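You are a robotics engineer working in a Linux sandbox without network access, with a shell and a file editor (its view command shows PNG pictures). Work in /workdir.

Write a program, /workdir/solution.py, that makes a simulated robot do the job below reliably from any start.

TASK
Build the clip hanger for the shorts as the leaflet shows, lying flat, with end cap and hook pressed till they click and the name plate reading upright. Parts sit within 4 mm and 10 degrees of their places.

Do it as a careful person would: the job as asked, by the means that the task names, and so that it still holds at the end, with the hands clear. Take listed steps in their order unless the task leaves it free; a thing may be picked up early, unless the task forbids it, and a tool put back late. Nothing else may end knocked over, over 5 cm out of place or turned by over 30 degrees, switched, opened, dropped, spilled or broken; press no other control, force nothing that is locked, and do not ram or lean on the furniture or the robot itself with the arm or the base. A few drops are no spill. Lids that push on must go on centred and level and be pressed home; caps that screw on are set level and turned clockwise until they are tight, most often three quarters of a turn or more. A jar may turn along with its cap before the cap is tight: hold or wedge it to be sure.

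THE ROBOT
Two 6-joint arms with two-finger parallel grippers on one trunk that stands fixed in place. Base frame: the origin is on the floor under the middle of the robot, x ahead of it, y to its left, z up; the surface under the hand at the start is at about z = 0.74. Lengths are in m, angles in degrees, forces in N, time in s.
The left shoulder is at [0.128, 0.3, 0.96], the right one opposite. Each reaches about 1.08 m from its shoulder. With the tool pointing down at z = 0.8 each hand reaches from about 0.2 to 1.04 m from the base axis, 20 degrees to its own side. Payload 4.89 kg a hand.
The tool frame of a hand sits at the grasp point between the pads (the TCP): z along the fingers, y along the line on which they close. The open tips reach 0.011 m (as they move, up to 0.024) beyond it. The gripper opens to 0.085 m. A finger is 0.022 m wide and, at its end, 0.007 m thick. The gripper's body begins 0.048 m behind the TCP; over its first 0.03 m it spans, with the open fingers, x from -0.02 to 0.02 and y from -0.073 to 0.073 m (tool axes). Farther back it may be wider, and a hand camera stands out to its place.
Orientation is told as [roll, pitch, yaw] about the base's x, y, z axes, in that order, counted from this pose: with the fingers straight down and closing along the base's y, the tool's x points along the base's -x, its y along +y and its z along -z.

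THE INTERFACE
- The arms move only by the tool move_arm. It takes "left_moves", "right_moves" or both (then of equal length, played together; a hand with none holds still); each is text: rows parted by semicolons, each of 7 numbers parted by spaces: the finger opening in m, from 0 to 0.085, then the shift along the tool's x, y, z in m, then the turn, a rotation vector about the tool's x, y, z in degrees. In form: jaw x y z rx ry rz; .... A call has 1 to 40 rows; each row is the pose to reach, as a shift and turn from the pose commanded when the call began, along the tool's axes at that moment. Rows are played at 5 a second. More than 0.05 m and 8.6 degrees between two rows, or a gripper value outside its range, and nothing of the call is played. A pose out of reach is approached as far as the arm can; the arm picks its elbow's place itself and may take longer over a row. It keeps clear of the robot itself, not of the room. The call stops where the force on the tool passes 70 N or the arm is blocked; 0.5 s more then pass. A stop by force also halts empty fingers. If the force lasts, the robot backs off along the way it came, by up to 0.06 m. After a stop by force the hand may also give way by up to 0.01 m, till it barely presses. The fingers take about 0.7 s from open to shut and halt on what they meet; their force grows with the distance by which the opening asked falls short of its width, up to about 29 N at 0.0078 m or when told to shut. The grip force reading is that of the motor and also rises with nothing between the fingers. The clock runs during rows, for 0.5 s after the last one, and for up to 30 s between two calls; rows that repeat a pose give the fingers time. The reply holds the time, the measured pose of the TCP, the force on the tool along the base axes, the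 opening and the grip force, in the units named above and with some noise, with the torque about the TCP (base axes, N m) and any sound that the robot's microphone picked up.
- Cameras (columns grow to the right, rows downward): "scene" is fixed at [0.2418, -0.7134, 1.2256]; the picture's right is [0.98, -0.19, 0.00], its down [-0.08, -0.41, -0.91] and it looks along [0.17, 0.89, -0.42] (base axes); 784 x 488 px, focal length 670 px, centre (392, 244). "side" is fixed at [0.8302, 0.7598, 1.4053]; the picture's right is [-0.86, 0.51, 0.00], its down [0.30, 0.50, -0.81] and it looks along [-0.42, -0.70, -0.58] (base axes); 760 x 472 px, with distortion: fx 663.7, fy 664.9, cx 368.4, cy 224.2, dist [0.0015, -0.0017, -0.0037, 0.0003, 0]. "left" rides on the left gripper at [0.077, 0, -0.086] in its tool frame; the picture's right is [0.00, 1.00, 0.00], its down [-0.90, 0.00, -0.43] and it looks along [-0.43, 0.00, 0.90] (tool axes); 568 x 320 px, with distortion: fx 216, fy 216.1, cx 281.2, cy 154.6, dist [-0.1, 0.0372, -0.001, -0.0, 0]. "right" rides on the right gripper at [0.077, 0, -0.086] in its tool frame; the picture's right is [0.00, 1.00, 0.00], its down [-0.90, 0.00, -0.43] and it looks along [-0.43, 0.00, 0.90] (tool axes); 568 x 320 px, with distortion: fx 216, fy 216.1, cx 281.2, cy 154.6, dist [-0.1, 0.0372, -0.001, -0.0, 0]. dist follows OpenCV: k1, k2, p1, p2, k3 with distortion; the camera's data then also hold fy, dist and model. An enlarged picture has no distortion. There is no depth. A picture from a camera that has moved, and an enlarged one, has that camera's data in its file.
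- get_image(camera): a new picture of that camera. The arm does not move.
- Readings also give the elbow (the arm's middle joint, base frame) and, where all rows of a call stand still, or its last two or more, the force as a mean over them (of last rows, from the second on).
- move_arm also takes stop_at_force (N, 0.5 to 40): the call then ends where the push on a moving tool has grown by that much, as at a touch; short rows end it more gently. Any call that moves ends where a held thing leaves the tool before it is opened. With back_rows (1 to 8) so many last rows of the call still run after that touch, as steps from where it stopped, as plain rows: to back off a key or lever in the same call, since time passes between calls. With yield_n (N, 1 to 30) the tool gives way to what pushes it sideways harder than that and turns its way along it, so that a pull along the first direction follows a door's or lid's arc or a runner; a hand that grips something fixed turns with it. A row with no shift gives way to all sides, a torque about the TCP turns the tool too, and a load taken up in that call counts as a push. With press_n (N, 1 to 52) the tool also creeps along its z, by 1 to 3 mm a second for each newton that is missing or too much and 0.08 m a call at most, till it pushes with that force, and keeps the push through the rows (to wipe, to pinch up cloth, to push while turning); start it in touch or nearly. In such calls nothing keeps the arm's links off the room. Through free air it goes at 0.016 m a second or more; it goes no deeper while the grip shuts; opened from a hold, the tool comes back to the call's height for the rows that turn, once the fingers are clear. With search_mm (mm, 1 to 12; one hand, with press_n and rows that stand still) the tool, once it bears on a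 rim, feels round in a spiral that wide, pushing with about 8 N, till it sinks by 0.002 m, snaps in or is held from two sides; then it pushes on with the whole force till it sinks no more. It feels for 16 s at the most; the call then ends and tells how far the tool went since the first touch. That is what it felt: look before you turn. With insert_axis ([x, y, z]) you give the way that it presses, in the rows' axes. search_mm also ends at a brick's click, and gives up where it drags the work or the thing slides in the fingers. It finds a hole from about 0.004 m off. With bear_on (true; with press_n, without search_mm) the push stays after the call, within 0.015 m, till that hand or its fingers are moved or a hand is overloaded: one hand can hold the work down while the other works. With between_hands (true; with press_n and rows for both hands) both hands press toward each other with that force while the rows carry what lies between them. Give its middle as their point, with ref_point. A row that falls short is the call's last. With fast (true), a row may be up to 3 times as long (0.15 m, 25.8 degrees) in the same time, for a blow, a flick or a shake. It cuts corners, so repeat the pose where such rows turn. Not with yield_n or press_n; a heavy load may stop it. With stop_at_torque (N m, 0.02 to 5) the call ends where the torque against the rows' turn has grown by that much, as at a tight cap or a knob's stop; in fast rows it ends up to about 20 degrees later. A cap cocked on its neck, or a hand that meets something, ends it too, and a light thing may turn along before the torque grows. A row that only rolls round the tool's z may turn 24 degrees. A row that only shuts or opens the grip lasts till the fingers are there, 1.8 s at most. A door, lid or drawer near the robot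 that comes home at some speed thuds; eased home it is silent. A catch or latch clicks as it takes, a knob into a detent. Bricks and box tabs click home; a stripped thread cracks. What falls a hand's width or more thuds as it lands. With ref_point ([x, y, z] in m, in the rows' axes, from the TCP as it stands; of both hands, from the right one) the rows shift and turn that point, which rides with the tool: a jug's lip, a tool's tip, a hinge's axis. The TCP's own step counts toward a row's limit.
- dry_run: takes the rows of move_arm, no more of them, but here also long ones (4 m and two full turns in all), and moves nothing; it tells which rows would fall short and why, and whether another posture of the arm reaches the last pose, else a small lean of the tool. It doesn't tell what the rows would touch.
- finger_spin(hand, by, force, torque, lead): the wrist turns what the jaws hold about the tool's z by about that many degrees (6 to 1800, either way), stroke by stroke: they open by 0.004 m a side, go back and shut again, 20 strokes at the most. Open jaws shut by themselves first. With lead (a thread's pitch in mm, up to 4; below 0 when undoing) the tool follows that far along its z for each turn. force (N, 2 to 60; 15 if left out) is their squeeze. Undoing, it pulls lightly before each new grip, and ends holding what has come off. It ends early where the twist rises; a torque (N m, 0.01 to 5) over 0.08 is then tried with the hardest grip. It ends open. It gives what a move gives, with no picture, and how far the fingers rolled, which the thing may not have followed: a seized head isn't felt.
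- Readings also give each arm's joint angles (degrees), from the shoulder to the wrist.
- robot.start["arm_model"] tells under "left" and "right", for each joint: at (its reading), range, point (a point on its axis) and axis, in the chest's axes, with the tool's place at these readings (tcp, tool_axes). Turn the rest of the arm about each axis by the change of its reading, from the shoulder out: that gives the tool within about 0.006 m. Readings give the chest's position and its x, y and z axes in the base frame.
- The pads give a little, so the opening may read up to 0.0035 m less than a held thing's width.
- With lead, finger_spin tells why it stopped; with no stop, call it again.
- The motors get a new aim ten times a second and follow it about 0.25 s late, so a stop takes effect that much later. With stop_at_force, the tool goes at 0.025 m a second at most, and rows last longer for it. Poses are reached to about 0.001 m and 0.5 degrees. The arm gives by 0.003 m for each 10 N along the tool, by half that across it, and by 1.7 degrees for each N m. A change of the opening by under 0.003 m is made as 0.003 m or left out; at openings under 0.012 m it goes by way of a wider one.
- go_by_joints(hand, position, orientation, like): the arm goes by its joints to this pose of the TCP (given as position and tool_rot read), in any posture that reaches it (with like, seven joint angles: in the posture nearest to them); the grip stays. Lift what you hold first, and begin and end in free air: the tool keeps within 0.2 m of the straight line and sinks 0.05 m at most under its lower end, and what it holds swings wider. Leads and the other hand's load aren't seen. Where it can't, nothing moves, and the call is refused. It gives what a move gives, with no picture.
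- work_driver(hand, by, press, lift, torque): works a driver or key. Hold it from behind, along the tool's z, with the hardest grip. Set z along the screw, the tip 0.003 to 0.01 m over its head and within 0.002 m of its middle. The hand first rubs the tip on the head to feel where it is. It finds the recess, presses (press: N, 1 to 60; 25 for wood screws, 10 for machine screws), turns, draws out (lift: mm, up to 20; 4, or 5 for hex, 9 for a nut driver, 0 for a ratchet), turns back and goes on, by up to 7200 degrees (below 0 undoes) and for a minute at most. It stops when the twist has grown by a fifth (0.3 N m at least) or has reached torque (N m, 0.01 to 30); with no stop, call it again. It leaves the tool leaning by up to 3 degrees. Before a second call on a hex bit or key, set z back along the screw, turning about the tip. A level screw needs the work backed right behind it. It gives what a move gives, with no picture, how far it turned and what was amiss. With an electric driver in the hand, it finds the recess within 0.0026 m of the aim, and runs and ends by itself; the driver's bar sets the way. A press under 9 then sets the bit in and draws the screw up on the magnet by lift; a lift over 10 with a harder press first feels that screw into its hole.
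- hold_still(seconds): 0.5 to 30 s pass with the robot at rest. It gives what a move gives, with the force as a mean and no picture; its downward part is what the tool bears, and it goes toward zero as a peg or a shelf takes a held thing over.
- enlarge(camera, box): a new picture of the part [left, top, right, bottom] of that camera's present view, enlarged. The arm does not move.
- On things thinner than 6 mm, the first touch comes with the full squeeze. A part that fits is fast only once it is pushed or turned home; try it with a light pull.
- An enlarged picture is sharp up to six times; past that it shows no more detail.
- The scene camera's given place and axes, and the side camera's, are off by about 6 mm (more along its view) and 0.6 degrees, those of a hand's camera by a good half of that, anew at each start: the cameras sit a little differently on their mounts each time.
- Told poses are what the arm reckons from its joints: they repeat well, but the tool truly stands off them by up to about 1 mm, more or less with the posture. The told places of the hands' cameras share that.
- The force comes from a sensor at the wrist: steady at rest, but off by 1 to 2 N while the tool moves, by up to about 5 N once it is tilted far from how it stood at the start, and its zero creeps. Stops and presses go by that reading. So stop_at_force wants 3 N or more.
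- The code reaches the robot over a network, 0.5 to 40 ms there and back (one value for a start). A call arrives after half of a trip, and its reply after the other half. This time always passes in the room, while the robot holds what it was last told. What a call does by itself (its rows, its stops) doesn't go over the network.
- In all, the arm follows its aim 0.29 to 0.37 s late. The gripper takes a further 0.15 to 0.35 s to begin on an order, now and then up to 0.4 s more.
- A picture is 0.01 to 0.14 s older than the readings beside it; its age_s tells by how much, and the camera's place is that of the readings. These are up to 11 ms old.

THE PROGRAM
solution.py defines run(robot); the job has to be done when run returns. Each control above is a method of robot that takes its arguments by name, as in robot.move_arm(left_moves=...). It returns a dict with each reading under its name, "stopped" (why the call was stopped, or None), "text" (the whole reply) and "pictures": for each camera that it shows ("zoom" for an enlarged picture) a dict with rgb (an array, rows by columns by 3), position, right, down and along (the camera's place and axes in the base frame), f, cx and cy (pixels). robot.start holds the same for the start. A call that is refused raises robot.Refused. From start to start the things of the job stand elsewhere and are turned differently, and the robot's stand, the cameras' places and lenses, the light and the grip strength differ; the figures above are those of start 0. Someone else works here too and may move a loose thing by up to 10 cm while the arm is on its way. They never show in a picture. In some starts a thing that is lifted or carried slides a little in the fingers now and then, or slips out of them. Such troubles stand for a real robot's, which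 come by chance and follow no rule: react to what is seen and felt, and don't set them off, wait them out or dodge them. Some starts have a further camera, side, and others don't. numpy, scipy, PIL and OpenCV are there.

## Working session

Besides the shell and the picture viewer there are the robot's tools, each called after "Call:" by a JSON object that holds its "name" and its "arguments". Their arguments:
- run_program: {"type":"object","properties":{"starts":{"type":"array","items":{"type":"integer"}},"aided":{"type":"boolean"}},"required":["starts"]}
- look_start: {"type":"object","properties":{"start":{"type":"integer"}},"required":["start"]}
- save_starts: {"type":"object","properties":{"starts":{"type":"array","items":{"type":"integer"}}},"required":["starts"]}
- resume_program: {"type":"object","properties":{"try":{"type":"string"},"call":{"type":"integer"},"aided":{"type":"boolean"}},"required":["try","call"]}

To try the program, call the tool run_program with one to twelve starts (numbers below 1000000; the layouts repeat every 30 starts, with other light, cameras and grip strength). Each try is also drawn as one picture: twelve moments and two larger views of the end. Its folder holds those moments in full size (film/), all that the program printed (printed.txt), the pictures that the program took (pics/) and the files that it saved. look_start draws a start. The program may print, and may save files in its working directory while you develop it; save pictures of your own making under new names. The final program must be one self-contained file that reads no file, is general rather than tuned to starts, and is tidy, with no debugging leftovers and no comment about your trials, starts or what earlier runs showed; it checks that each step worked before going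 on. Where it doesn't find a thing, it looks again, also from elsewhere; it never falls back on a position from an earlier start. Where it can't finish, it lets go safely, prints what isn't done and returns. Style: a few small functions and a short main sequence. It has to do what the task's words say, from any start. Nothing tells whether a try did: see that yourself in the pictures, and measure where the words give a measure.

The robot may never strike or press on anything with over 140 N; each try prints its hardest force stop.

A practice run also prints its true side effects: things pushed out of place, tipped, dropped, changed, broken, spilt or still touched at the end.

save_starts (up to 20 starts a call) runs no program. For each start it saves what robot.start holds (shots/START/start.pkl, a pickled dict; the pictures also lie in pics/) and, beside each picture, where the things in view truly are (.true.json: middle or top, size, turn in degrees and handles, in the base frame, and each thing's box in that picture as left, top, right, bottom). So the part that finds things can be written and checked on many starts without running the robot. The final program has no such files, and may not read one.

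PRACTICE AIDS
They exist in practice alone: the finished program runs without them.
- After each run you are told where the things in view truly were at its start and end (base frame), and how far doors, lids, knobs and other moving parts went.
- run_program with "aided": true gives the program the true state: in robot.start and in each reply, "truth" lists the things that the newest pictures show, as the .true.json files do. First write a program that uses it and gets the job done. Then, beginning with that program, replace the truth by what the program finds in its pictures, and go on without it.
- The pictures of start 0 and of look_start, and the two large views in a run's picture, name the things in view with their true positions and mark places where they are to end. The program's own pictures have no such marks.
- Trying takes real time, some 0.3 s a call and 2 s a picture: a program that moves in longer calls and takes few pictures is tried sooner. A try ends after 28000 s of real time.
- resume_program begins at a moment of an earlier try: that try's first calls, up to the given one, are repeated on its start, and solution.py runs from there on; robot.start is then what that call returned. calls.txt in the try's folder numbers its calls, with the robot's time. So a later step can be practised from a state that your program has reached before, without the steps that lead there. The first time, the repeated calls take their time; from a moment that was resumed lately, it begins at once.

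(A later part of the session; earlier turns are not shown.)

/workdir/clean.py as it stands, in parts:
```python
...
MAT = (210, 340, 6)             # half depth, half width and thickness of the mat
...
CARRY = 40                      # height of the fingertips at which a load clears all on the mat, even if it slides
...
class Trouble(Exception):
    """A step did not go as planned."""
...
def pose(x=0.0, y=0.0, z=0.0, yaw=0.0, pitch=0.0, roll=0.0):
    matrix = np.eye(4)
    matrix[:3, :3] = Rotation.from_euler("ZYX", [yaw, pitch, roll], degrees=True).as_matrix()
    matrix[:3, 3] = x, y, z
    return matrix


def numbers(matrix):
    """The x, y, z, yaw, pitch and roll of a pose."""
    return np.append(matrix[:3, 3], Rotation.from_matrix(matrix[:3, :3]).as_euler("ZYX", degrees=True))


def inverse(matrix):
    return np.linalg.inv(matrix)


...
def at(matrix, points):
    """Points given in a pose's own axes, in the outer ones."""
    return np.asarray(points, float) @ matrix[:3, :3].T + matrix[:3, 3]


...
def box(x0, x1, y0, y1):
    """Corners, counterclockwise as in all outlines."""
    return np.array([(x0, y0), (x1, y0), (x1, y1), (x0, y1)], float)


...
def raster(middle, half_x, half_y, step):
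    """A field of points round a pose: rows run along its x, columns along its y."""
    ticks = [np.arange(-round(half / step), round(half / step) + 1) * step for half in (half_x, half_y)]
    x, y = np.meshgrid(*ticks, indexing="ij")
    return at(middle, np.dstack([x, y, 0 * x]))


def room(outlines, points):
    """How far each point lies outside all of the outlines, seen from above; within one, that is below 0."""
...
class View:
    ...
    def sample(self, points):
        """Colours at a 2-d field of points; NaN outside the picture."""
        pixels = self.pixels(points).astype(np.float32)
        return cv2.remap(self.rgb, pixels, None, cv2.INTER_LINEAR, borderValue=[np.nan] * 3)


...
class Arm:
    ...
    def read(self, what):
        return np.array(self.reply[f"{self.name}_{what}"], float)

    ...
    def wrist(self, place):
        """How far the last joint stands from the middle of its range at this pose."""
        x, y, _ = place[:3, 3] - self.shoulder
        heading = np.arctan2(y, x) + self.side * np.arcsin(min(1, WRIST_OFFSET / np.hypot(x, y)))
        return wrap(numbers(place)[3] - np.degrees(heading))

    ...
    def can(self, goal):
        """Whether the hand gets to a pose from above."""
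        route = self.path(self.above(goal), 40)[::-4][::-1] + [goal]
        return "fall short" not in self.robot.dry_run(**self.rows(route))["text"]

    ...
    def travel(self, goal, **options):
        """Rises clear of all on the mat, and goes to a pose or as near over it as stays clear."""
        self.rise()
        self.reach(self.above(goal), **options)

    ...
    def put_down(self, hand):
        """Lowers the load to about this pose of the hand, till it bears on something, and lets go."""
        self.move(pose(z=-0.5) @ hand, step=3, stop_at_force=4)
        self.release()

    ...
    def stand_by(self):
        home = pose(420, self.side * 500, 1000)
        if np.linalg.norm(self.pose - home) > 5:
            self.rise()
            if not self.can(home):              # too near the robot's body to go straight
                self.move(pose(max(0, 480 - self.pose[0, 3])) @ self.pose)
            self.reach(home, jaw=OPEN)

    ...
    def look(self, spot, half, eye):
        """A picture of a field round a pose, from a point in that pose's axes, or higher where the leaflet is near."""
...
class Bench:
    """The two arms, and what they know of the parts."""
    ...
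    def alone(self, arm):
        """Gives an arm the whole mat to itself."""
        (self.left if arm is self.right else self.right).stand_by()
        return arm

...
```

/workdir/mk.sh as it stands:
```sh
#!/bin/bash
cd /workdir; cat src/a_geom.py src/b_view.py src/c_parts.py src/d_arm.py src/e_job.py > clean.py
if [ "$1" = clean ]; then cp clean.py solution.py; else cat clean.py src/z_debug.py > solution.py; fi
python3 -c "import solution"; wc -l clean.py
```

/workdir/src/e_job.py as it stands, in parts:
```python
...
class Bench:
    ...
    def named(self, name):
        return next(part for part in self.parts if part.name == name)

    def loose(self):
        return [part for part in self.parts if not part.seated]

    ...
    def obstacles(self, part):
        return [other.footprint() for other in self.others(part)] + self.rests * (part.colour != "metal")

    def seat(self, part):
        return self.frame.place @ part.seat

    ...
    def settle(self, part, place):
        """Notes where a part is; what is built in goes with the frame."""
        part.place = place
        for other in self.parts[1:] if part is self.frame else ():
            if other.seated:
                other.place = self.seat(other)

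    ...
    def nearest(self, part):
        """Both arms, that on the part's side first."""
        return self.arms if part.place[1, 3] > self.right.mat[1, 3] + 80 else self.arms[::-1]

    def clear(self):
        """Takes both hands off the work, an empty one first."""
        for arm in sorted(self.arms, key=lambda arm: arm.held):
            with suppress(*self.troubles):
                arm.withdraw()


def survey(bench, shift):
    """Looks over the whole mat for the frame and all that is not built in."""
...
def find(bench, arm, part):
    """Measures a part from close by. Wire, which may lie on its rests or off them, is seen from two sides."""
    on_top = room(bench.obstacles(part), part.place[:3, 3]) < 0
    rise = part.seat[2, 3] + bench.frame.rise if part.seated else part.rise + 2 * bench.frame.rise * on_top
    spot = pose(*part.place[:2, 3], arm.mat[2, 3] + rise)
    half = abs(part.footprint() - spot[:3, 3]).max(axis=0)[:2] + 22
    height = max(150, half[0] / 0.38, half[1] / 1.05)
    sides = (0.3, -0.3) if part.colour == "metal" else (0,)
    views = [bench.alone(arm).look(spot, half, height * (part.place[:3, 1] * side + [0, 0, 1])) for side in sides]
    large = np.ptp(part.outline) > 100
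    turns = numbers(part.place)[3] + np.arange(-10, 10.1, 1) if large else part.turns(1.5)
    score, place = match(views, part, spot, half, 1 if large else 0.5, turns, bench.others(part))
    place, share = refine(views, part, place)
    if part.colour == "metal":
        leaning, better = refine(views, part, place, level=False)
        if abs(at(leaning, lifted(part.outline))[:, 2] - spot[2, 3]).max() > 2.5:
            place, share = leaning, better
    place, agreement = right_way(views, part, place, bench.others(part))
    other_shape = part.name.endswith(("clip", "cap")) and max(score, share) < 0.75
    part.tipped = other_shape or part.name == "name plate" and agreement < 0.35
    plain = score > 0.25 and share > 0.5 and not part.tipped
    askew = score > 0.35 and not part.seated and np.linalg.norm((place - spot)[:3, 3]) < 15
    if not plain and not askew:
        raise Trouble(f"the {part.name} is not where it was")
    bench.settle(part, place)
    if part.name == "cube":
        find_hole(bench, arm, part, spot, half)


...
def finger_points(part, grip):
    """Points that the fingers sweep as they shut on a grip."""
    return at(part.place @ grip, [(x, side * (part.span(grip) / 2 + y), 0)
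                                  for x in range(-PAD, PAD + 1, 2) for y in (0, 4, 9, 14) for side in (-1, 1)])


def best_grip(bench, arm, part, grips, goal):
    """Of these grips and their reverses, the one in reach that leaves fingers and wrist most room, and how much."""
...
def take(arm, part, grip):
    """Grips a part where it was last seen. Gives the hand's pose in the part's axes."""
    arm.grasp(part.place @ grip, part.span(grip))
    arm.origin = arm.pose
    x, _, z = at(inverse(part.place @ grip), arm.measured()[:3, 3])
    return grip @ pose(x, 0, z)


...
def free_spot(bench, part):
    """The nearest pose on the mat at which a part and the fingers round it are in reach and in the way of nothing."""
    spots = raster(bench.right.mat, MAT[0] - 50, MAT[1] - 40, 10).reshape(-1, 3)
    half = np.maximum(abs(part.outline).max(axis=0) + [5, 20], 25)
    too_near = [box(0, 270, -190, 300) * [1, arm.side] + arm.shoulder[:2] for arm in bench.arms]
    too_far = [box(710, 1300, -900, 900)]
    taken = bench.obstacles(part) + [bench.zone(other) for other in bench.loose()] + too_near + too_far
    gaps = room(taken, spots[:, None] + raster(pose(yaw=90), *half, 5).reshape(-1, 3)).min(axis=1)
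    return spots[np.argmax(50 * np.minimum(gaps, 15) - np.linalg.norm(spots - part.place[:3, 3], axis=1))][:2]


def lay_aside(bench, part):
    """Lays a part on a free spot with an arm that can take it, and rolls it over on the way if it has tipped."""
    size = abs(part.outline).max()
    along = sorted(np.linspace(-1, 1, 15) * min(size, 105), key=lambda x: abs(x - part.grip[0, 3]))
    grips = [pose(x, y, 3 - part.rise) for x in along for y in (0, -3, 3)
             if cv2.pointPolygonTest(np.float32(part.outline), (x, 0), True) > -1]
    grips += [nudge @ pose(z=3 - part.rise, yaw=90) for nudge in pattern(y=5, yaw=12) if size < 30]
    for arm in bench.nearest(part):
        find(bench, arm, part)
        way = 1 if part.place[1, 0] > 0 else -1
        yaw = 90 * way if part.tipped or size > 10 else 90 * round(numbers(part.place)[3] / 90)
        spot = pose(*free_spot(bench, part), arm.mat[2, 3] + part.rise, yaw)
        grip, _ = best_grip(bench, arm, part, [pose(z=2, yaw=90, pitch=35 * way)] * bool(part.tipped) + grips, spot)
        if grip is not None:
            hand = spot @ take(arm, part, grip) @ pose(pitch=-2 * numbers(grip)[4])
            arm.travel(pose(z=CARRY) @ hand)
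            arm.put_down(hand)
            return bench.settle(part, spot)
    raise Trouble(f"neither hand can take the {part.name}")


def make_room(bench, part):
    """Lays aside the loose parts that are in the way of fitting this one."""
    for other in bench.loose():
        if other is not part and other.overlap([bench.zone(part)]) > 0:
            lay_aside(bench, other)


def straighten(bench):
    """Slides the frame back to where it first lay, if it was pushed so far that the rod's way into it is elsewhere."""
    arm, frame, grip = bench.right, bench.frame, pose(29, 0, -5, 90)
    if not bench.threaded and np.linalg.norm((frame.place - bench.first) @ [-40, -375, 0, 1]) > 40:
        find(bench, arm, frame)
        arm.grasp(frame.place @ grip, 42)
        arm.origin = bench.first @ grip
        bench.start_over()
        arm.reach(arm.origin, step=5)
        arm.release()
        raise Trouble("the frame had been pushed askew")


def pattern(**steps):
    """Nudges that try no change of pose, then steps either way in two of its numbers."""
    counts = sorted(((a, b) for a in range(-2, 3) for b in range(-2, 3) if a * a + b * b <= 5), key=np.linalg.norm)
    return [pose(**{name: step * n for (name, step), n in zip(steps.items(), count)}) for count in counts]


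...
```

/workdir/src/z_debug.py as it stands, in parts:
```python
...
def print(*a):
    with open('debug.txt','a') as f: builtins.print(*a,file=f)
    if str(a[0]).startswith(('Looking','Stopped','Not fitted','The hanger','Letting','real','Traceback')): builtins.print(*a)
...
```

View /workdir/runs/049_start28/film.png

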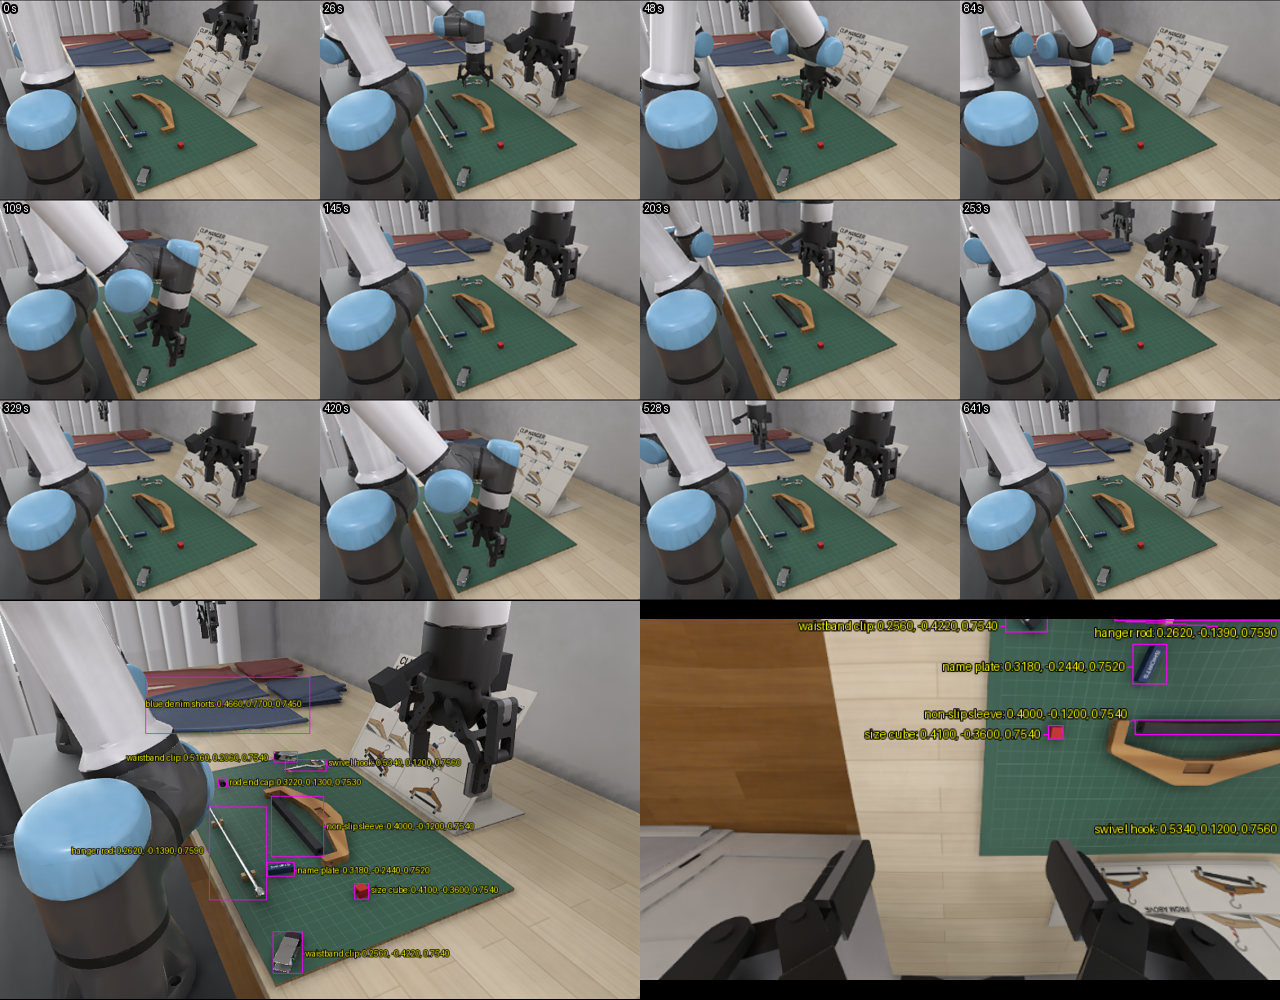

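View /workdir/runs/049_start25/film.png

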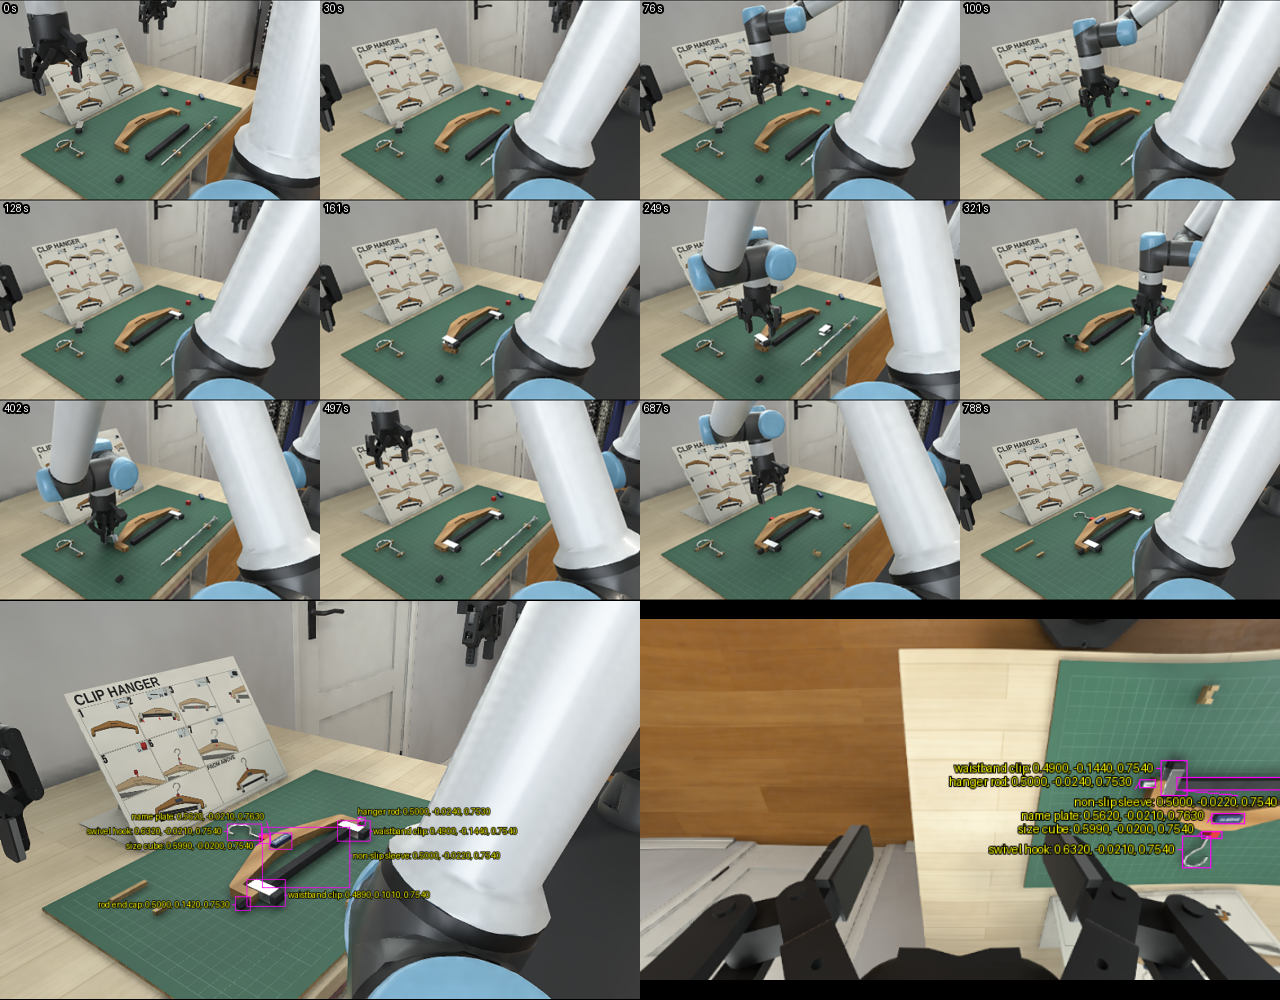

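```bash
cd /workdir; cp solution.py old/final_v49.py; mkdir -p old/v49; cp src/*.py old/v49/; ls runs/049_start28/pics | head -50 | tr '\n' ' '; echo; sed -n 55,75p runs/049_start28/calls.txt | cut -c1-260; cat src/t_reach.py src/t_near.py
```

```text
000_left.json 000_left.png 000_right.json 000_right.png 000_scene.json 000_scene.png 000_side.json 000_side.png 005_zoom.json 005_zoom.png 010_zoom.json 010_zoom.png 012_zoom.json 012_zoom.png 014_zoom.json 014_zoom.png 017_zoom.json 017_zoom.png 019_zoom.json 019_zoom.png 022_zoom.json 022_zoom.png 027_zoom.json 027_zoom.png 029_zoom.json 029_zoom.png 032_zoom.json 032_zoom.png 034_zoom.json 034_zoom.png 037_zoom.json 037_zoom.png 039_zoom.json 039_zoom.png 045_zoom.json 045_zoom.png 047_zoom.json 047_zoom.png 052_zoom.json 052_zoom.png 054_zoom.json 054_zoom.png 057_zoom.json 057_zoom.png 059_zoom.json 059_zoom.png 076_zoom.json 076_zoom.png 078_zoom.json 078_zoom.png 
55 93.2 s move_arm
56 95.2 s move_arm
57 96.6 s move_arm
58 98.2 s move_arm
59 99.5 s move_arm
60 103.2 s move_arm
61 103.2 s enlarge
62 105.3 s move_arm
63 105.4 s enlarge
64 108.9 s move_arm
65 108.9 s enlarge
66 109.8 s dry_run
67 111.1 s move_arm
68 111.1 s enlarge
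69 111.9 s dry_run
70 111.9 s dry_run
71 111.9 s dry_run
72 112.0 s dry_run
73 112.0 s dry_run
74 112.0 s dry_run
75 112.1 s dry_run

def run(robot):
    bench = Bench(robot)
    arm = bench.alone(bench.right)
    arm.reach(pose(450,-200,800))
    def dry(arm,p):
        r = robot.dry_run(**{f"{arm.name}_moves": arm.row(p)})
        return r
    r = dry(arm,pose(500,-200,750)); print({k:v for k,v in r.items() if k!='pictures'})
    for p in (pose(267,-288,776,85),pose(267,-288,776,-95),pose(267,-288,750,85),pose(267,-288,750,-95),pose(950,100,750)):
        print(numbers(p).round(), round(arm.wrist(p)), dry(arm,p)['text'])
    for y in (-420,-340,-300,-260,-200,-140,-60,0,80,160):
        print(y, ' '.join(f"{x}:"+''.join('.' if 'short' in dry(arm,pose(x,y,750,yaw))['text'] else 'o' for yaw in (0,90,-90,170)) for x in (220,250,280,310,780,820,860,900,940)))

def run(robot):
    bench=Bench(robot); L,R=bench.arms
    T={t['name']:t for t in robot.start['truth']}
    c=np.array(T['wooden hanger frame']['centre'])*1000
    F=pose(c[0],c[1],c[2]+40)
    L.stand_by()
    for hp in (-30,-34):
        L.stand_by()
        R.reach(F@pose(-2.5,0,-0.5,pitch=hp),jaw=35)
        for pitch in (10,5,2,0,-3):
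            L.move(F@pose(119,0,-4.5,pitch=pitch),jaw=0,rest=2)
            far=numbers(inverse(F@pose(119,0,-4.5,pitch=pitch))@L.measured())
            us=[u for u in range(119,40,-3) if L.can(F@pose(u,0,-4.5,pitch=pitch))]
            txt=robot.dry_run(**L.rows([F@pose(40,0,-4.5,pitch=pitch)]))['text']
            builtins.print(hp,pitch,'short',far,'u ok',us[:1],us[-1:],txt[:200])
    L.move(F@pose(100,0,-4.5,pitch=2),jaw=0,rest=2)
    for cam in ('scene','side'):
        try: robot.get_image(camera=cam)
        except Exception: pass
    L.stand_by(); R.stand_by()
```

```bash
cd /workdir; cat > src/t_map.py <<'E'

def run(robot):
    bench=Bench(robot); L,R=bench.arms
    T={t['name']:t for t in robot.start['truth']}
    c=np.round(np.array(T['wooden hanger frame']['centre'][:2])*1000)
    xs={(440,80):215,(490,-20):240,(490,30):265,(590,-70):290}[tuple(int(v) for v in c)]
    out={}
    for arm in (R,L):
        bench.alone(arm)
        for y in (-500,-460,-420,-380,-340,-300,-260,-220,-180):
            spot=pose(xs,y,754)
            try:
                v=arm.look(spot,(50,50),(0,0,150)); seen=np.isnan(v.sample(raster(spot,30,30,5))[...,0]).mean()
            except Exception as e:
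                builtins.print(arm.name,y,'look',str(e)[:80]); seen=-1
            line=[]
            for pitch in (0,25,-25,40,-40):
                s=''
                for yaw in range(0,360,30):
                    g=pose(xs,y,749,yaw,pitch)
                    ok=abs(arm.wrist(g))<170 and arm.can(g); out[arm.name,xs,y,yaw,pitch]=ok
                    s+='o' if ok else '.'
                line.append(s)
            builtins.print(arm.name,xs,y,f'{seen:.2f}',np.round(numbers(arm.pose)),' '.join(line))
            try: arm.stand_by()
            except Exception as e: builtins.print('standby',e)
    pickle.dump(out,open('map.pkl','wb'))
E
cat clean.py src/z_debug.py src/t_map.py > solution.py; python3 -c "import solution"
```

```text
(no output)
```

Call:
{"name": "run_program", "arguments": {"starts": [0,1,2,4], "aided": true}}

```text
start 0: the program ran to its end; ended at 172 s after 1094 calls; force stops 0; side effects: none; picture: runs/050_start0/film.png
truly, at the start (base frame, m): waistband clip middle [0.373, 0.288, 0.754], turned -163.0 degrees; waistband clip middle [0.226, -0.075, 0.754], turned 176.0 degrees; non-slip sleeve middle [0.317, 0.11, 0.754], turned 178.0 degrees; hanger rod middle [0.262, 0.06, 0.759], turned -180.0 degrees; size cube middle [0.41, -0.16, 0.754], turned -90.0 degrees; name plate middle [0.577, -0.215, 0.752], turned 149.0 degrees; rod end cap middle [0.322, 0.33, 0.753], turned 90.0 degrees; swivel hook middle [0.534, 0.32, 0.756], turned -90.0 degrees; wooden hanger frame middle [0.44, 0.08, 0.754], turned -90.0 degrees; clip hanger leaflet middle [0.771, 0.079, 0.873], turned -87.0 degrees; green project board middle [0.432, 0.08, 0.75], turned -90.0 degrees
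truly, at the end (base frame, m): waistband clip middle [0.373, 0.288, 0.754], turned -163.0 degrees; waistband clip middle [0.226, -0.075, 0.754], turned 176.0 degrees; non-slip sleeve middle [0.317, 0.11, 0.754], turned 178.0 degrees; hanger rod middle [0.262, 0.06, 0.759], turned -180.0 degrees; size cube middle [0.41, -0.16, 0.754], turned -90.0 degrees; name plate middle [0.577, -0.215, 0.752], turned 149.0 degrees; rod end cap middle [0.322, 0.33, 0.753], turned 90.0 degrees; swivel hook middle [0.534, 0.32, 0.756], turned -90.0 degrees
right 215 -500 0.00 [ 269. -500.  786.   -0.   11.   -0.] ............ o.........oo ............ oo........oo ............
right 215 -460 0.00 [ 269. -460.  786.    0.   11.    0.] ............ o..........o ............ oo........oo ............
right 215 -420 0.00 [ 269. -420.  786.    0.   11.    0.] ............ o........... ............ ooo.......oo ............
right 215 -380 0.00 [ 269. -380.  786.   -0.   11.    0.] ............ oo.......... ............ ooo........o ............
right 215 -340 0.00 [ 269. -340.  786.   -0.   11.   -0.] ............ ooo......... ............ ooo........o ............
right 215 -300 0.00 [ 269. -300.  786.    0.   11.    0.] ............ ooo......... ............ ooo........o ............
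right 215 -260 0.00 [ 269. -260.  786.   -0.   11.   -0.] ............ ooo........o ............ ooo........o ............
right 215 -220 0.00 [ 269. -220.  786.    0.   11.    0.] ............ ooo........o ........o... ooo........o ........o...
right 215 -180 0.00 [ 269. -180.  786.    0.   11.   -0.] oo...oo....o ooo........o ......o.o... ooo........o ........o...
left 215 -500 0.00 [ 295. -324.  823.   -0.    9.    0.] ............ ............ ............ .oo......... ............
left 215 -460 0.00 [ 296. -294.  823.    0.    9.    0.] ............ ............ ............ ............ ............
left 215 -420 0.00 [ 294. -282.  818.    0.    9.    0.] ............ ............ ............ ............ ............
left 215 -380 0.00 [ 291. -268.  810.   -0.   10.   -0.] ............ ............ ............ ............ ............
left 215 -340 0.00 [ 284. -256.  803.   -0.   10.    0.] ............ ............ ............ ............ ............
left 215 -300 0.00 [ 279. -249.  797.    0.   10.    0.] ............ ............ ............ ............ ............
left 215 -260 0.00 [ 271. -244.  789.   -0.   11.   -0.] ............ ............ ............ ...........o ............
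left 215 -220 0.00 [ 271. -218.  784.    0.   11.    0.] ............ ooo........o .......oo... ooo.......oo .......oo...
left 215 -180 0.00 [ 269. -178.  786.   -0.   11.    0.] o.....oo...o ooo.......oo .......oo... ooo.......oo .......oo...

start 1: the program ran to its end; ended at 190 s after 1086 calls; force stops 0; side effects: none; picture: runs/050_start1/film.png
truly, at the start (base frame, m): waistband clip middle [0.433, 0.311, 0.754], turned -167.0 degrees; waistband clip middle [0.389, -0.377, 0.752], turned -42.0 degrees; non-slip sleeve middle [0.367, 0.01, 0.754], turned 176.0 degrees; hanger rod middle [0.312, -0.039, 0.759], turned -180.0 degrees; size cube middle [0.46, -0.26, 0.754], turned -90.0 degrees; name plate middle [0.539, -0.333, 0.752], turned 133.0 degrees; rod end cap middle [0.372, 0.23, 0.753], turned 90.0 degrees; swivel hook middle [0.584, 0.22, 0.756], turned -90.0 degrees; wooden hanger frame middle [0.49, -0.02, 0.754], turned -90.0 degrees; green project board middle [0.482, -0.02, 0.75], turned -90.0 degrees; clip hanger leaflet middle [0.815, 0.003, 0.873], turned -89.0 degrees
truly, at the end (base frame, m): waistband clip middle [0.433, 0.311, 0.754], turned -167.0 degrees; waistband clip middle [0.389, -0.377, 0.752], turned -42.0 degrees; non-slip sleeve middle [0.367, 0.01, 0.754], turned 176.0 degrees; hanger rod middle [0.312, -0.039, 0.759], turned -180.0 degrees; size cube middle [0.46, -0.26, 0.754], turned -90.0 degrees; name plate middle [0.539, -0.333, 0.752], turned 133.0 degrees; rod end cap middle [0.372, 0.23, 0.753], turned 90.0 degrees; swivel hook middle [0.584, 0.22, 0.756], turned -90.0 degrees
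right 240 -500 0.00 [ 294. -500.  786.   -0.   11.   -0.] ............ oo.......ooo ............ oo.......ooo ............
right 240 -460 0.00 [ 294. -460.  786.   -0.   11.   -0.] ............ oo........oo ............ ooo......ooo ............
right 240 -420 0.00 [ 294. -420.  786.    0.   11.    0.] ............ oo.........o ............ ooo.......oo ............
right 240 -380 0.00 [ 294. -380.  786.   -0.   11.   -0.] ............ oo.........o ............ oooo......oo ............
right 240 -340 0.00 [ 294. -340.  786.    0.   11.   -0.] ............ ooo........o ............ oooo......oo ............
right 240 -300 0.00 [ 294. -300.  786.   -0.   11.    0.] ............ oooo.......o ............ oooo......oo ............
right 240 -260 0.00 [ 294. -260.  786.    0.   11.   -0.] ............ oooo.......o .......oo... oooo......oo .......oo...
right 240 -220 0.00 [ 294. -220.  786.    0.   11.   -0.] ............ oooo.......o .......ooo.. oooo......oo .......ooo..
right 240 -180 0.00 [ 294. -180.  786.    0.   11.    0.] oooooo..oooo oooo.o....oo .....oo.oo.o oooo......oo ......o.oo..
left 240 -500 0.00 [ 298. -455.  794.   -0.   10.   -0.] ............ .o.......... ............ ............ ............
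left 240 -460 0.00 [ 294. -458.  785.    0.   11.   -0.] ............ .o.......... ............ ............ ............
standby the left hand did not get where it should: out of reach
left 240 -420 0.00 [ 297. -421.  784.    0.   11.    0.] ............ ooo......... ............ ..o......... ............
left 240 -380 0.00 [ 294. -379.  784.   -0.   11.   -0.] ............ ooo........o ............ ooo......... ............
left 240 -340 0.00 [ 293. -340.  786.   -0.   11.   -0.] ............ ..o......... ............ oooo........ ............
left 240 -300 0.00 [ 293. -300.  786.    0.   11.   -0.] ............ ............ ............ oooo.......o ............
left 240 -260 0.00 [ 293. -260.  786.   -0.   11.    0.] ............ ...o......oo ......ooo... oooo......oo ......ooo...
left 240 -220 0.00 [ 293. -220.  786.   -0.   11.    0.] o.....oooooo oooo......oo ......oooo.o oooo......oo ......oooo..
left 240 -180 0.00 [ 293. -180.  786.   -0.   11.   -0.] oo.o..oooooo oooo......oo ......oooo.o oooo......oo ......oooo..

start 2: the program ran to its end; ended at 148 s after 1079 calls; force stops 0; side effects: none; picture: runs/050_start2/film.png
truly, at the start (base frame, m): waistband clip middle [0.305, 0.305, 0.754], turned -8.0 degrees; waistband clip middle [0.659, -0.159, 0.754], turned -40.0 degrees; non-slip sleeve middle [0.367, 0.06, 0.754], turned 176.0 degrees; hanger rod middle [0.312, 0.01, 0.759], turned -180.0 degrees; size cube middle [0.46, -0.21, 0.754], turned -90.0 degrees; name plate middle [0.476, -0.159, 0.752], turned 9.0 degrees; rod end cap middle [0.372, 0.28, 0.753], turned 90.0 degrees; swivel hook middle [0.584, 0.27, 0.756], turned -90.0 degrees; wooden hanger frame middle [0.49, 0.03, 0.754], turned -90.0 degrees; green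 project board middle [0.482, 0.03, 0.75], turned -90.0 degrees; clip hanger leaflet middle [0.812, 0.032, 0.873], turned -90.0 degrees
truly, at the end (base frame, m): waistband clip middle [0.305, 0.305, 0.754], turned -8.0 degrees; waistband clip middle [0.659, -0.159, 0.754], turned -40.0 degrees; non-slip sleeve middle [0.367, 0.06, 0.754], turned 176.0 degrees; hanger rod middle [0.312, 0.01, 0.759], turned -180.0 degrees; size cube middle [0.46, -0.21, 0.754], turned -90.0 degrees; name plate middle [0.476, -0.159, 0.752], turned 9.0 degrees; rod end cap middle [0.372, 0.28, 0.753], turned 90.0 degrees; swivel hook middle [0.584, 0.27, 0.756], turned -90.0 degrees
right 265 -500 0.00 [ 319. -500.  786.    0.   11.   -0.] ............ oo.......ooo ............ ooo......ooo ............
right 265 -460 0.00 [ 319. -461.  786.   -0.   11.   -0.] ............ oo........oo ............ ooo......ooo ............
right 265 -420 0.00 [ 319. -420.  786.    0.   11.    0.] ............ ooo.......oo ............ ooo......ooo ............
right 265 -380 0.00 [ 319. -380.  786.   -0.   11.   -0.] ............ ooo.......oo ............ oooo......oo ............
right 265 -340 0.00 [ 319. -340.  786.    0.   11.   -0.] ............ oooo.......o ............ oooo......oo ............
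right 265 -300 0.00 [ 319. -300.  786.    0.   11.   -0.] ............ oooo.......o .......oo... ooooo.....oo .......o....
right 265 -260 0.00 [ 319. -260.  786.    0.   11.   -0.] ............ ooooo......o .......oooo. ooooo.....oo .......ooo..
right 265 -220 0.00 [ 320. -220.  786.    0.   11.   -0.] oooooooooooo ooooo.....oo .....o.oooo. ooooo.....oo .......oooo.
right 265 -180 0.00 [ 319. -180.  786.    0.   11.    0.] ooooooo.oooo oooooo....oo ....ooo.oooo ooooo.....oo .....oo.ooo.
left 265 -500 0.00 [ 331. -398.  808.   -0.   10.   -0.] ............ ............ ............ ............ ............
left 265 -460 0.00 [ 332. -392.  797.    0.   10.    0.] ............ ..o......... ............ ............ ............
left 265 -420 0.00 [ 323. -397.  788.   -0.   10.    0.] ............ .oo......... ............ ...o........ ............
left 265 -380 0.00 [ 322. -380.  786.    0.   11.    0.] ............ oooo........ .......o.... oooo........ .......o....
left 265 -340 0.00 [ 322. -340.  786.   -0.   11.    0.] ............ oooo......oo ......oooo.. oooo........ ......ooo...
left 265 -300 0.00 [ 322. -300.  786.    0.   11.    0.] ..o.....o.o. oooo......oo .......ooo.. oooo.......o .......ooo..
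left 265 -260 0.00 [ 321. -260.  786.   -0.   11.    0.] ...o..oooooo oooo......oo ......ooooo. oooo......oo ......ooooo.
left 265 -220 0.00 [ 321. -220.  786.   -0.   11.    0.] o..o..oooooo oooo......oo .......ooooo oooo......oo .......oooo.
left 265 -180 0.00 [ 321. -180.  786.    0.   11.    0.] oooo...ooooo oooo.....ooo ...o...ooooo oooo......oo .......oooo.

start 4: the program ran to its end; ended at 148 s after 1079 calls; force stops 0; side effects: none; picture: runs/050_start4/film.png
truly, at the start (base frame, m): waistband clip middle [0.643, 0.261, 0.754], turned 151.0 degrees; waistband clip middle [0.733, -0.199, 0.754], turned -50.0 degrees; non-slip sleeve middle [0.467, -0.04, 0.754], turned 171.0 degrees; hanger rod middle [0.412, -0.09, 0.759], turned -180.0 degrees; size cube middle [0.56, -0.31, 0.754], turned -90.0 degrees; name plate middle [0.693, -0.342, 0.752], turned -120.0 degrees; rod end cap middle [0.472, 0.18, 0.753], turned 90.0 degrees; swivel hook middle [0.684, 0.17, 0.756], turned -90.0 degrees; wooden hanger frame middle [0.59, -0.07, 0.754], turned -90.0 degrees; green project board middle [0.582, -0.07, 0.75], turned -90.0 degrees
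truly, at the end (base frame, m): waistband clip middle [0.643, 0.261, 0.754], turned 151.0 degrees; waistband clip middle [0.733, -0.199, 0.754], turned -50.0 degrees; non-slip sleeve middle [0.467, -0.04, 0.754], turned 171.0 degrees; hanger rod middle [0.412, -0.09, 0.759], turned -180.0 degrees; size cube middle [0.56, -0.31, 0.754], turned -90.0 degrees; name plate middle [0.693, -0.342, 0.752], turned -120.0 degrees; rod end cap middle [0.472, 0.18, 0.753], turned 90.0 degrees; swivel hook middle [0.684, 0.17, 0.756], turned -90.0 degrees
right 290 -500 0.00 [ 344. -500.  786.    0.   11.    0.] ............ ooo......ooo ............ ooo.....oooo ............
right 290 -460 0.00 [ 344. -460.  786.    0.   11.    0.] ............ ooo......ooo ............ ooo......ooo ............
right 290 -420 0.00 [ 344. -420.  786.   -0.   11.   -0.] ............ ooo.......oo ............ oooo.....ooo ............
right 290 -380 0.00 [ 344. -380.  786.   -0.   11.   -0.] ............ ooo.......oo ......o..... oooo.....ooo ......o.....
right 290 -340 0.00 [ 344. -340.  786.   -0.   11.   -0.] ............ oooo......oo ......ooo... oooo......oo ......oo....
right 290 -300 0.00 [ 344. -300.  786.   -0.   11.   -0.] ............ oooo......oo .....o.ooo.. ooooo.....oo .......ooo..
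right 290 -260 0.00 [ 344. -260.  786.   -0.   11.    0.] oooooo.ooooo ooooo.....oo .....o.oooo. ooooo.....oo .......oooo.
right 290 -220 0.00 [ 344. -220.  786.    0.   11.    0.] oooooooooooo oooooo....oo ....oooooooo oooooo....oo .....oooooo.
right 290 -180 0.00 [ 344. -180.  786.    0.   11.    0.] ooooooo.oooo oooooo....oo ....ooo.oooo oooooo....oo ....ooo.ooo.
left 290 -500 0.00 [ 351. -385.  809.   -0.   10.    0.] ............ ............ ............ ............ ............
left 290 -460 0.00 [ 348. -387.  805.   -0.   10.   -0.] ..oo........ ............ ............ ...o........ ............
left 290 -420 0.00 [ 346. -387.  796.   -0.   11.    0.] ............ ..oo........ ............ ..oo........ ............
left 290 -380 0.00 [ 346. -379.  785.    0.   12.   -0.] ............ oooo........ .......ooo.. oooo........ .......oo...
left 290 -340 0.00 [ 344. -340.  786.   -0.   11.   -0.] .ooo..ooooo. oooo........ ......oooo.. oooo........ ......oooo..
left 290 -300 0.00 [ 344. -300.  786.    0.   11.    0.] ..oo...ooooo oooo.....ooo ...o...oooo. oooo.......o .......oooo.
left 290 -260 0.00 [ 343. -260.  786.    0.   11.   -0.] ..oo...ooooo oooo.....ooo ...o...oooo. oooo.....o.o .......oooo.
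left 290 -220 0.00 [ 343. -220.  786.   -0.   11.   -0.] oooo..oooooo oooo.....ooo ...o..oooooo oooo.....ooo ......ooooo.
left 290 -180 0.00 [ 344. -180.  786.    0.   11.    0.] oooo...ooooo oooo.....ooo ...o...ooooo oooo.....ooo ...o...oooo.
```

```bash
cd /workdir; python3 - <<'E'
p='src/e_job.py'; s=open(p).read()
def rep(old,new):
    global s
    assert s.count(old)==1,old
    s=s.replace(old,new)
rep('''    def seat(self, part):
''','''    def rise(self, part):
        """How high over the mat a part lies: in its seat, on top of something, on the mat or beside it."""
        if part.seated:
            return part.seat[2, 3] + self.frame.rise
        middle = part.place[:3, 3]
        beside = (abs(at(inverse(self.right.mat), middle)) > MAT)[:2].any()
        return part.rise + 2 * self.frame.rise * (room(self.obstacles(part), middle) < 0) - MAT[2] * beside

    def seat(self, part):
''')
rep('''    on_top = room(bench.obstacles(part), part.place[:3, 3]) < 0
    rise = part.seat[2, 3] + bench.frame.rise if part.seated else part.rise + 2 * bench.frame.rise * on_top
    spot = pose(*part.place[:2, 3], arm.mat[2, 3] + rise)
''','''    spot = pose(*part.place[:2, 3], arm.mat[2, 3] + bench.rise(part))
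''')
rep('''    too_near = [box(0, 270, -190, 300) * [1, arm.side] + arm.shoulder[:2] for arm in bench.arms]
''','''    too_near = [box(0, 370 if part.tipped else 270, -190, 300) * [1, arm.side] + arm.shoulder[:2] for arm in bench.arms]
''')
a=s.index('def lay_aside('); b=s.index('def make_room(')
s=s[:a]+'''def any_grips(part):
    """Upright grips all along a part, the usual one first, and end to end if it is short."""
    size = abs(part.outline).max()
    along = sorted(np.linspace(-1, 1, 15) * min(size, 105), key=lambda x: abs(x - part.grip[0, 3]))
    across = [pose(x, y, 3 - part.rise) for x in along for y in (0, -3, 3)
              if cv2.pointPolygonTest(np.float32(part.outline), (x, 0), True) > -1]
    return across + [nudge @ pose(z=3 - part.rise, yaw=90) for nudge in pattern(y=5, yaw=12) if size < 30]


def lay_aside(bench, part):
    """Lays a part on a free spot, rolled over if it has tipped. Where no upright hand reaches it, a leaning one may."""
    upright = any_grips(part)
    leaning = [pose(z=5) @ grip @ pose(pitch=pitch) for pitch in (35, -35)
               for grip in sorted(upright, key=lambda grip: np.linalg.norm(grip[:2, 3]))]
    for arm in bench.nearest(part):
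        find(bench, arm, part)
        way = 1 if part.place[1, 0] > 0 else -1
        yaw = 90 * way if part.tipped or abs(part.outline).max() > 10 else 90 * round(numbers(part.place)[3] / 90)
        spot = pose(*free_spot(bench, part), arm.mat[2, 3] + part.rise, yaw)
        rolling = [pose(z=2, yaw=90, pitch=35 * way)] if part.tipped else []
        for grips, swing in ((rolling + upright, -2), (leaning, 0)):
            grip, _ = best_grip(bench, arm, part, grips, spot)
            if grip is not None:
                hand = spot @ take(arm, part, grip) @ pose(pitch=swing * numbers(grip)[4])
                arm.travel(pose(z=CARRY) @ hand)
                arm.put_down(hand)
                return bench.settle(part, spot)
    raise Trouble(f"neither hand can take the {part.name}")


'''+s[b:]
rep('''    if not bench.threaded and np.linalg.norm((frame.place - bench.first) @ [-40, -375, 0, 1]) > 40:
        find(bench, arm, frame)
''','''    find(bench, arm, frame)
    if not bench.threaded and np.linalg.norm((frame.place - bench.first) @ [-40, -375, 0, 1]) > 40:
''')
open(p,'w').write(s)
E
cat > src/t_place.py <<'E'

# ---- practice harness: first puts loose parts beside a shoulder or off the mat
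_build=build
def build(bench):
    rng=np.random.default_rng(int(bench.left.robot.start['pictures']['scene']['rgb'].sum()))
    survey(bench,0)
    mat=bench.right.mat
    slots={-1:['near','off'],1:['near','off']}
    for k in slots: rng.shuffle(slots[k])
    for name,side in (('name plate',-1),('right clip',-1),('left clip',1),('end cap',1)):
        part=bench.named(name); arm=bench.right if side<0 else bench.left
        kind=slots[side].pop()
        if kind=='near' and mat[0,3]>490: kind='off'
        if name=='end cap' and kind=='off' and rng.random()<0.6: continue
        try:
            find(bench,arm,part)
            for _ in range(60):
                if kind=='near':
                    spot=pose(rng.uniform(max(240,mat[0,3]-190),310),side*rng.uniform(280,440),arm.mat[2,3]+part.rise,rng.uniform(0,360))
                    if abs(spot[1,3]-mat[1,3])>330: spot[2,3]-=6*(abs(spot[1,3]-mat[1,3])>340)
                    grips=[pose(z=8-part.rise,yaw=a,pitch=p) for a in (0,90) for p in (35,-35)]
                else:
                    spot=pose(max(400,mat[0,3]-150)+rng.uniform(0,150),mat[1,3]+side*rng.uniform(345,400),arm.mat[2,3]+part.rise-6,rng.uniform(0,360))
                    grips=[pose(z=3-part.rise)]
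                if room(bench.obstacles(part),spot[:3,3])<55: continue
                grips=[g@pose(yaw=f) for g in grips for f in (0,180)]
                grips=[g for g in grips if max(abs(arm.wrist(spot@g)),abs(arm.wrist(part.place@g)))<165 and room(bench.obstacles(part),finger_points(part,g)).min()>2 and arm.can(spot@g) and arm.can(part.place@g)]
                if grips:
                    hand=spot@take(arm,part,grips[0]); arm.travel(pose(z=CARRY)@hand); arm.put_down(hand); bench.settle(part,spot)
                    builtins.print('placed',name,kind,np.round(numbers(spot)[:4])); print('PLACED',name,kind,numbers(spot))
                    break
        except bench.troubles as e:
            builtins.print('harness',name,e); bench.clear()
    bench.clear()
    for part in bench.loose(): part.place=None
    _build(bench)
E
./mk.sh; awk 'length>120' clean.py
```

```text
1014 clean.py
```

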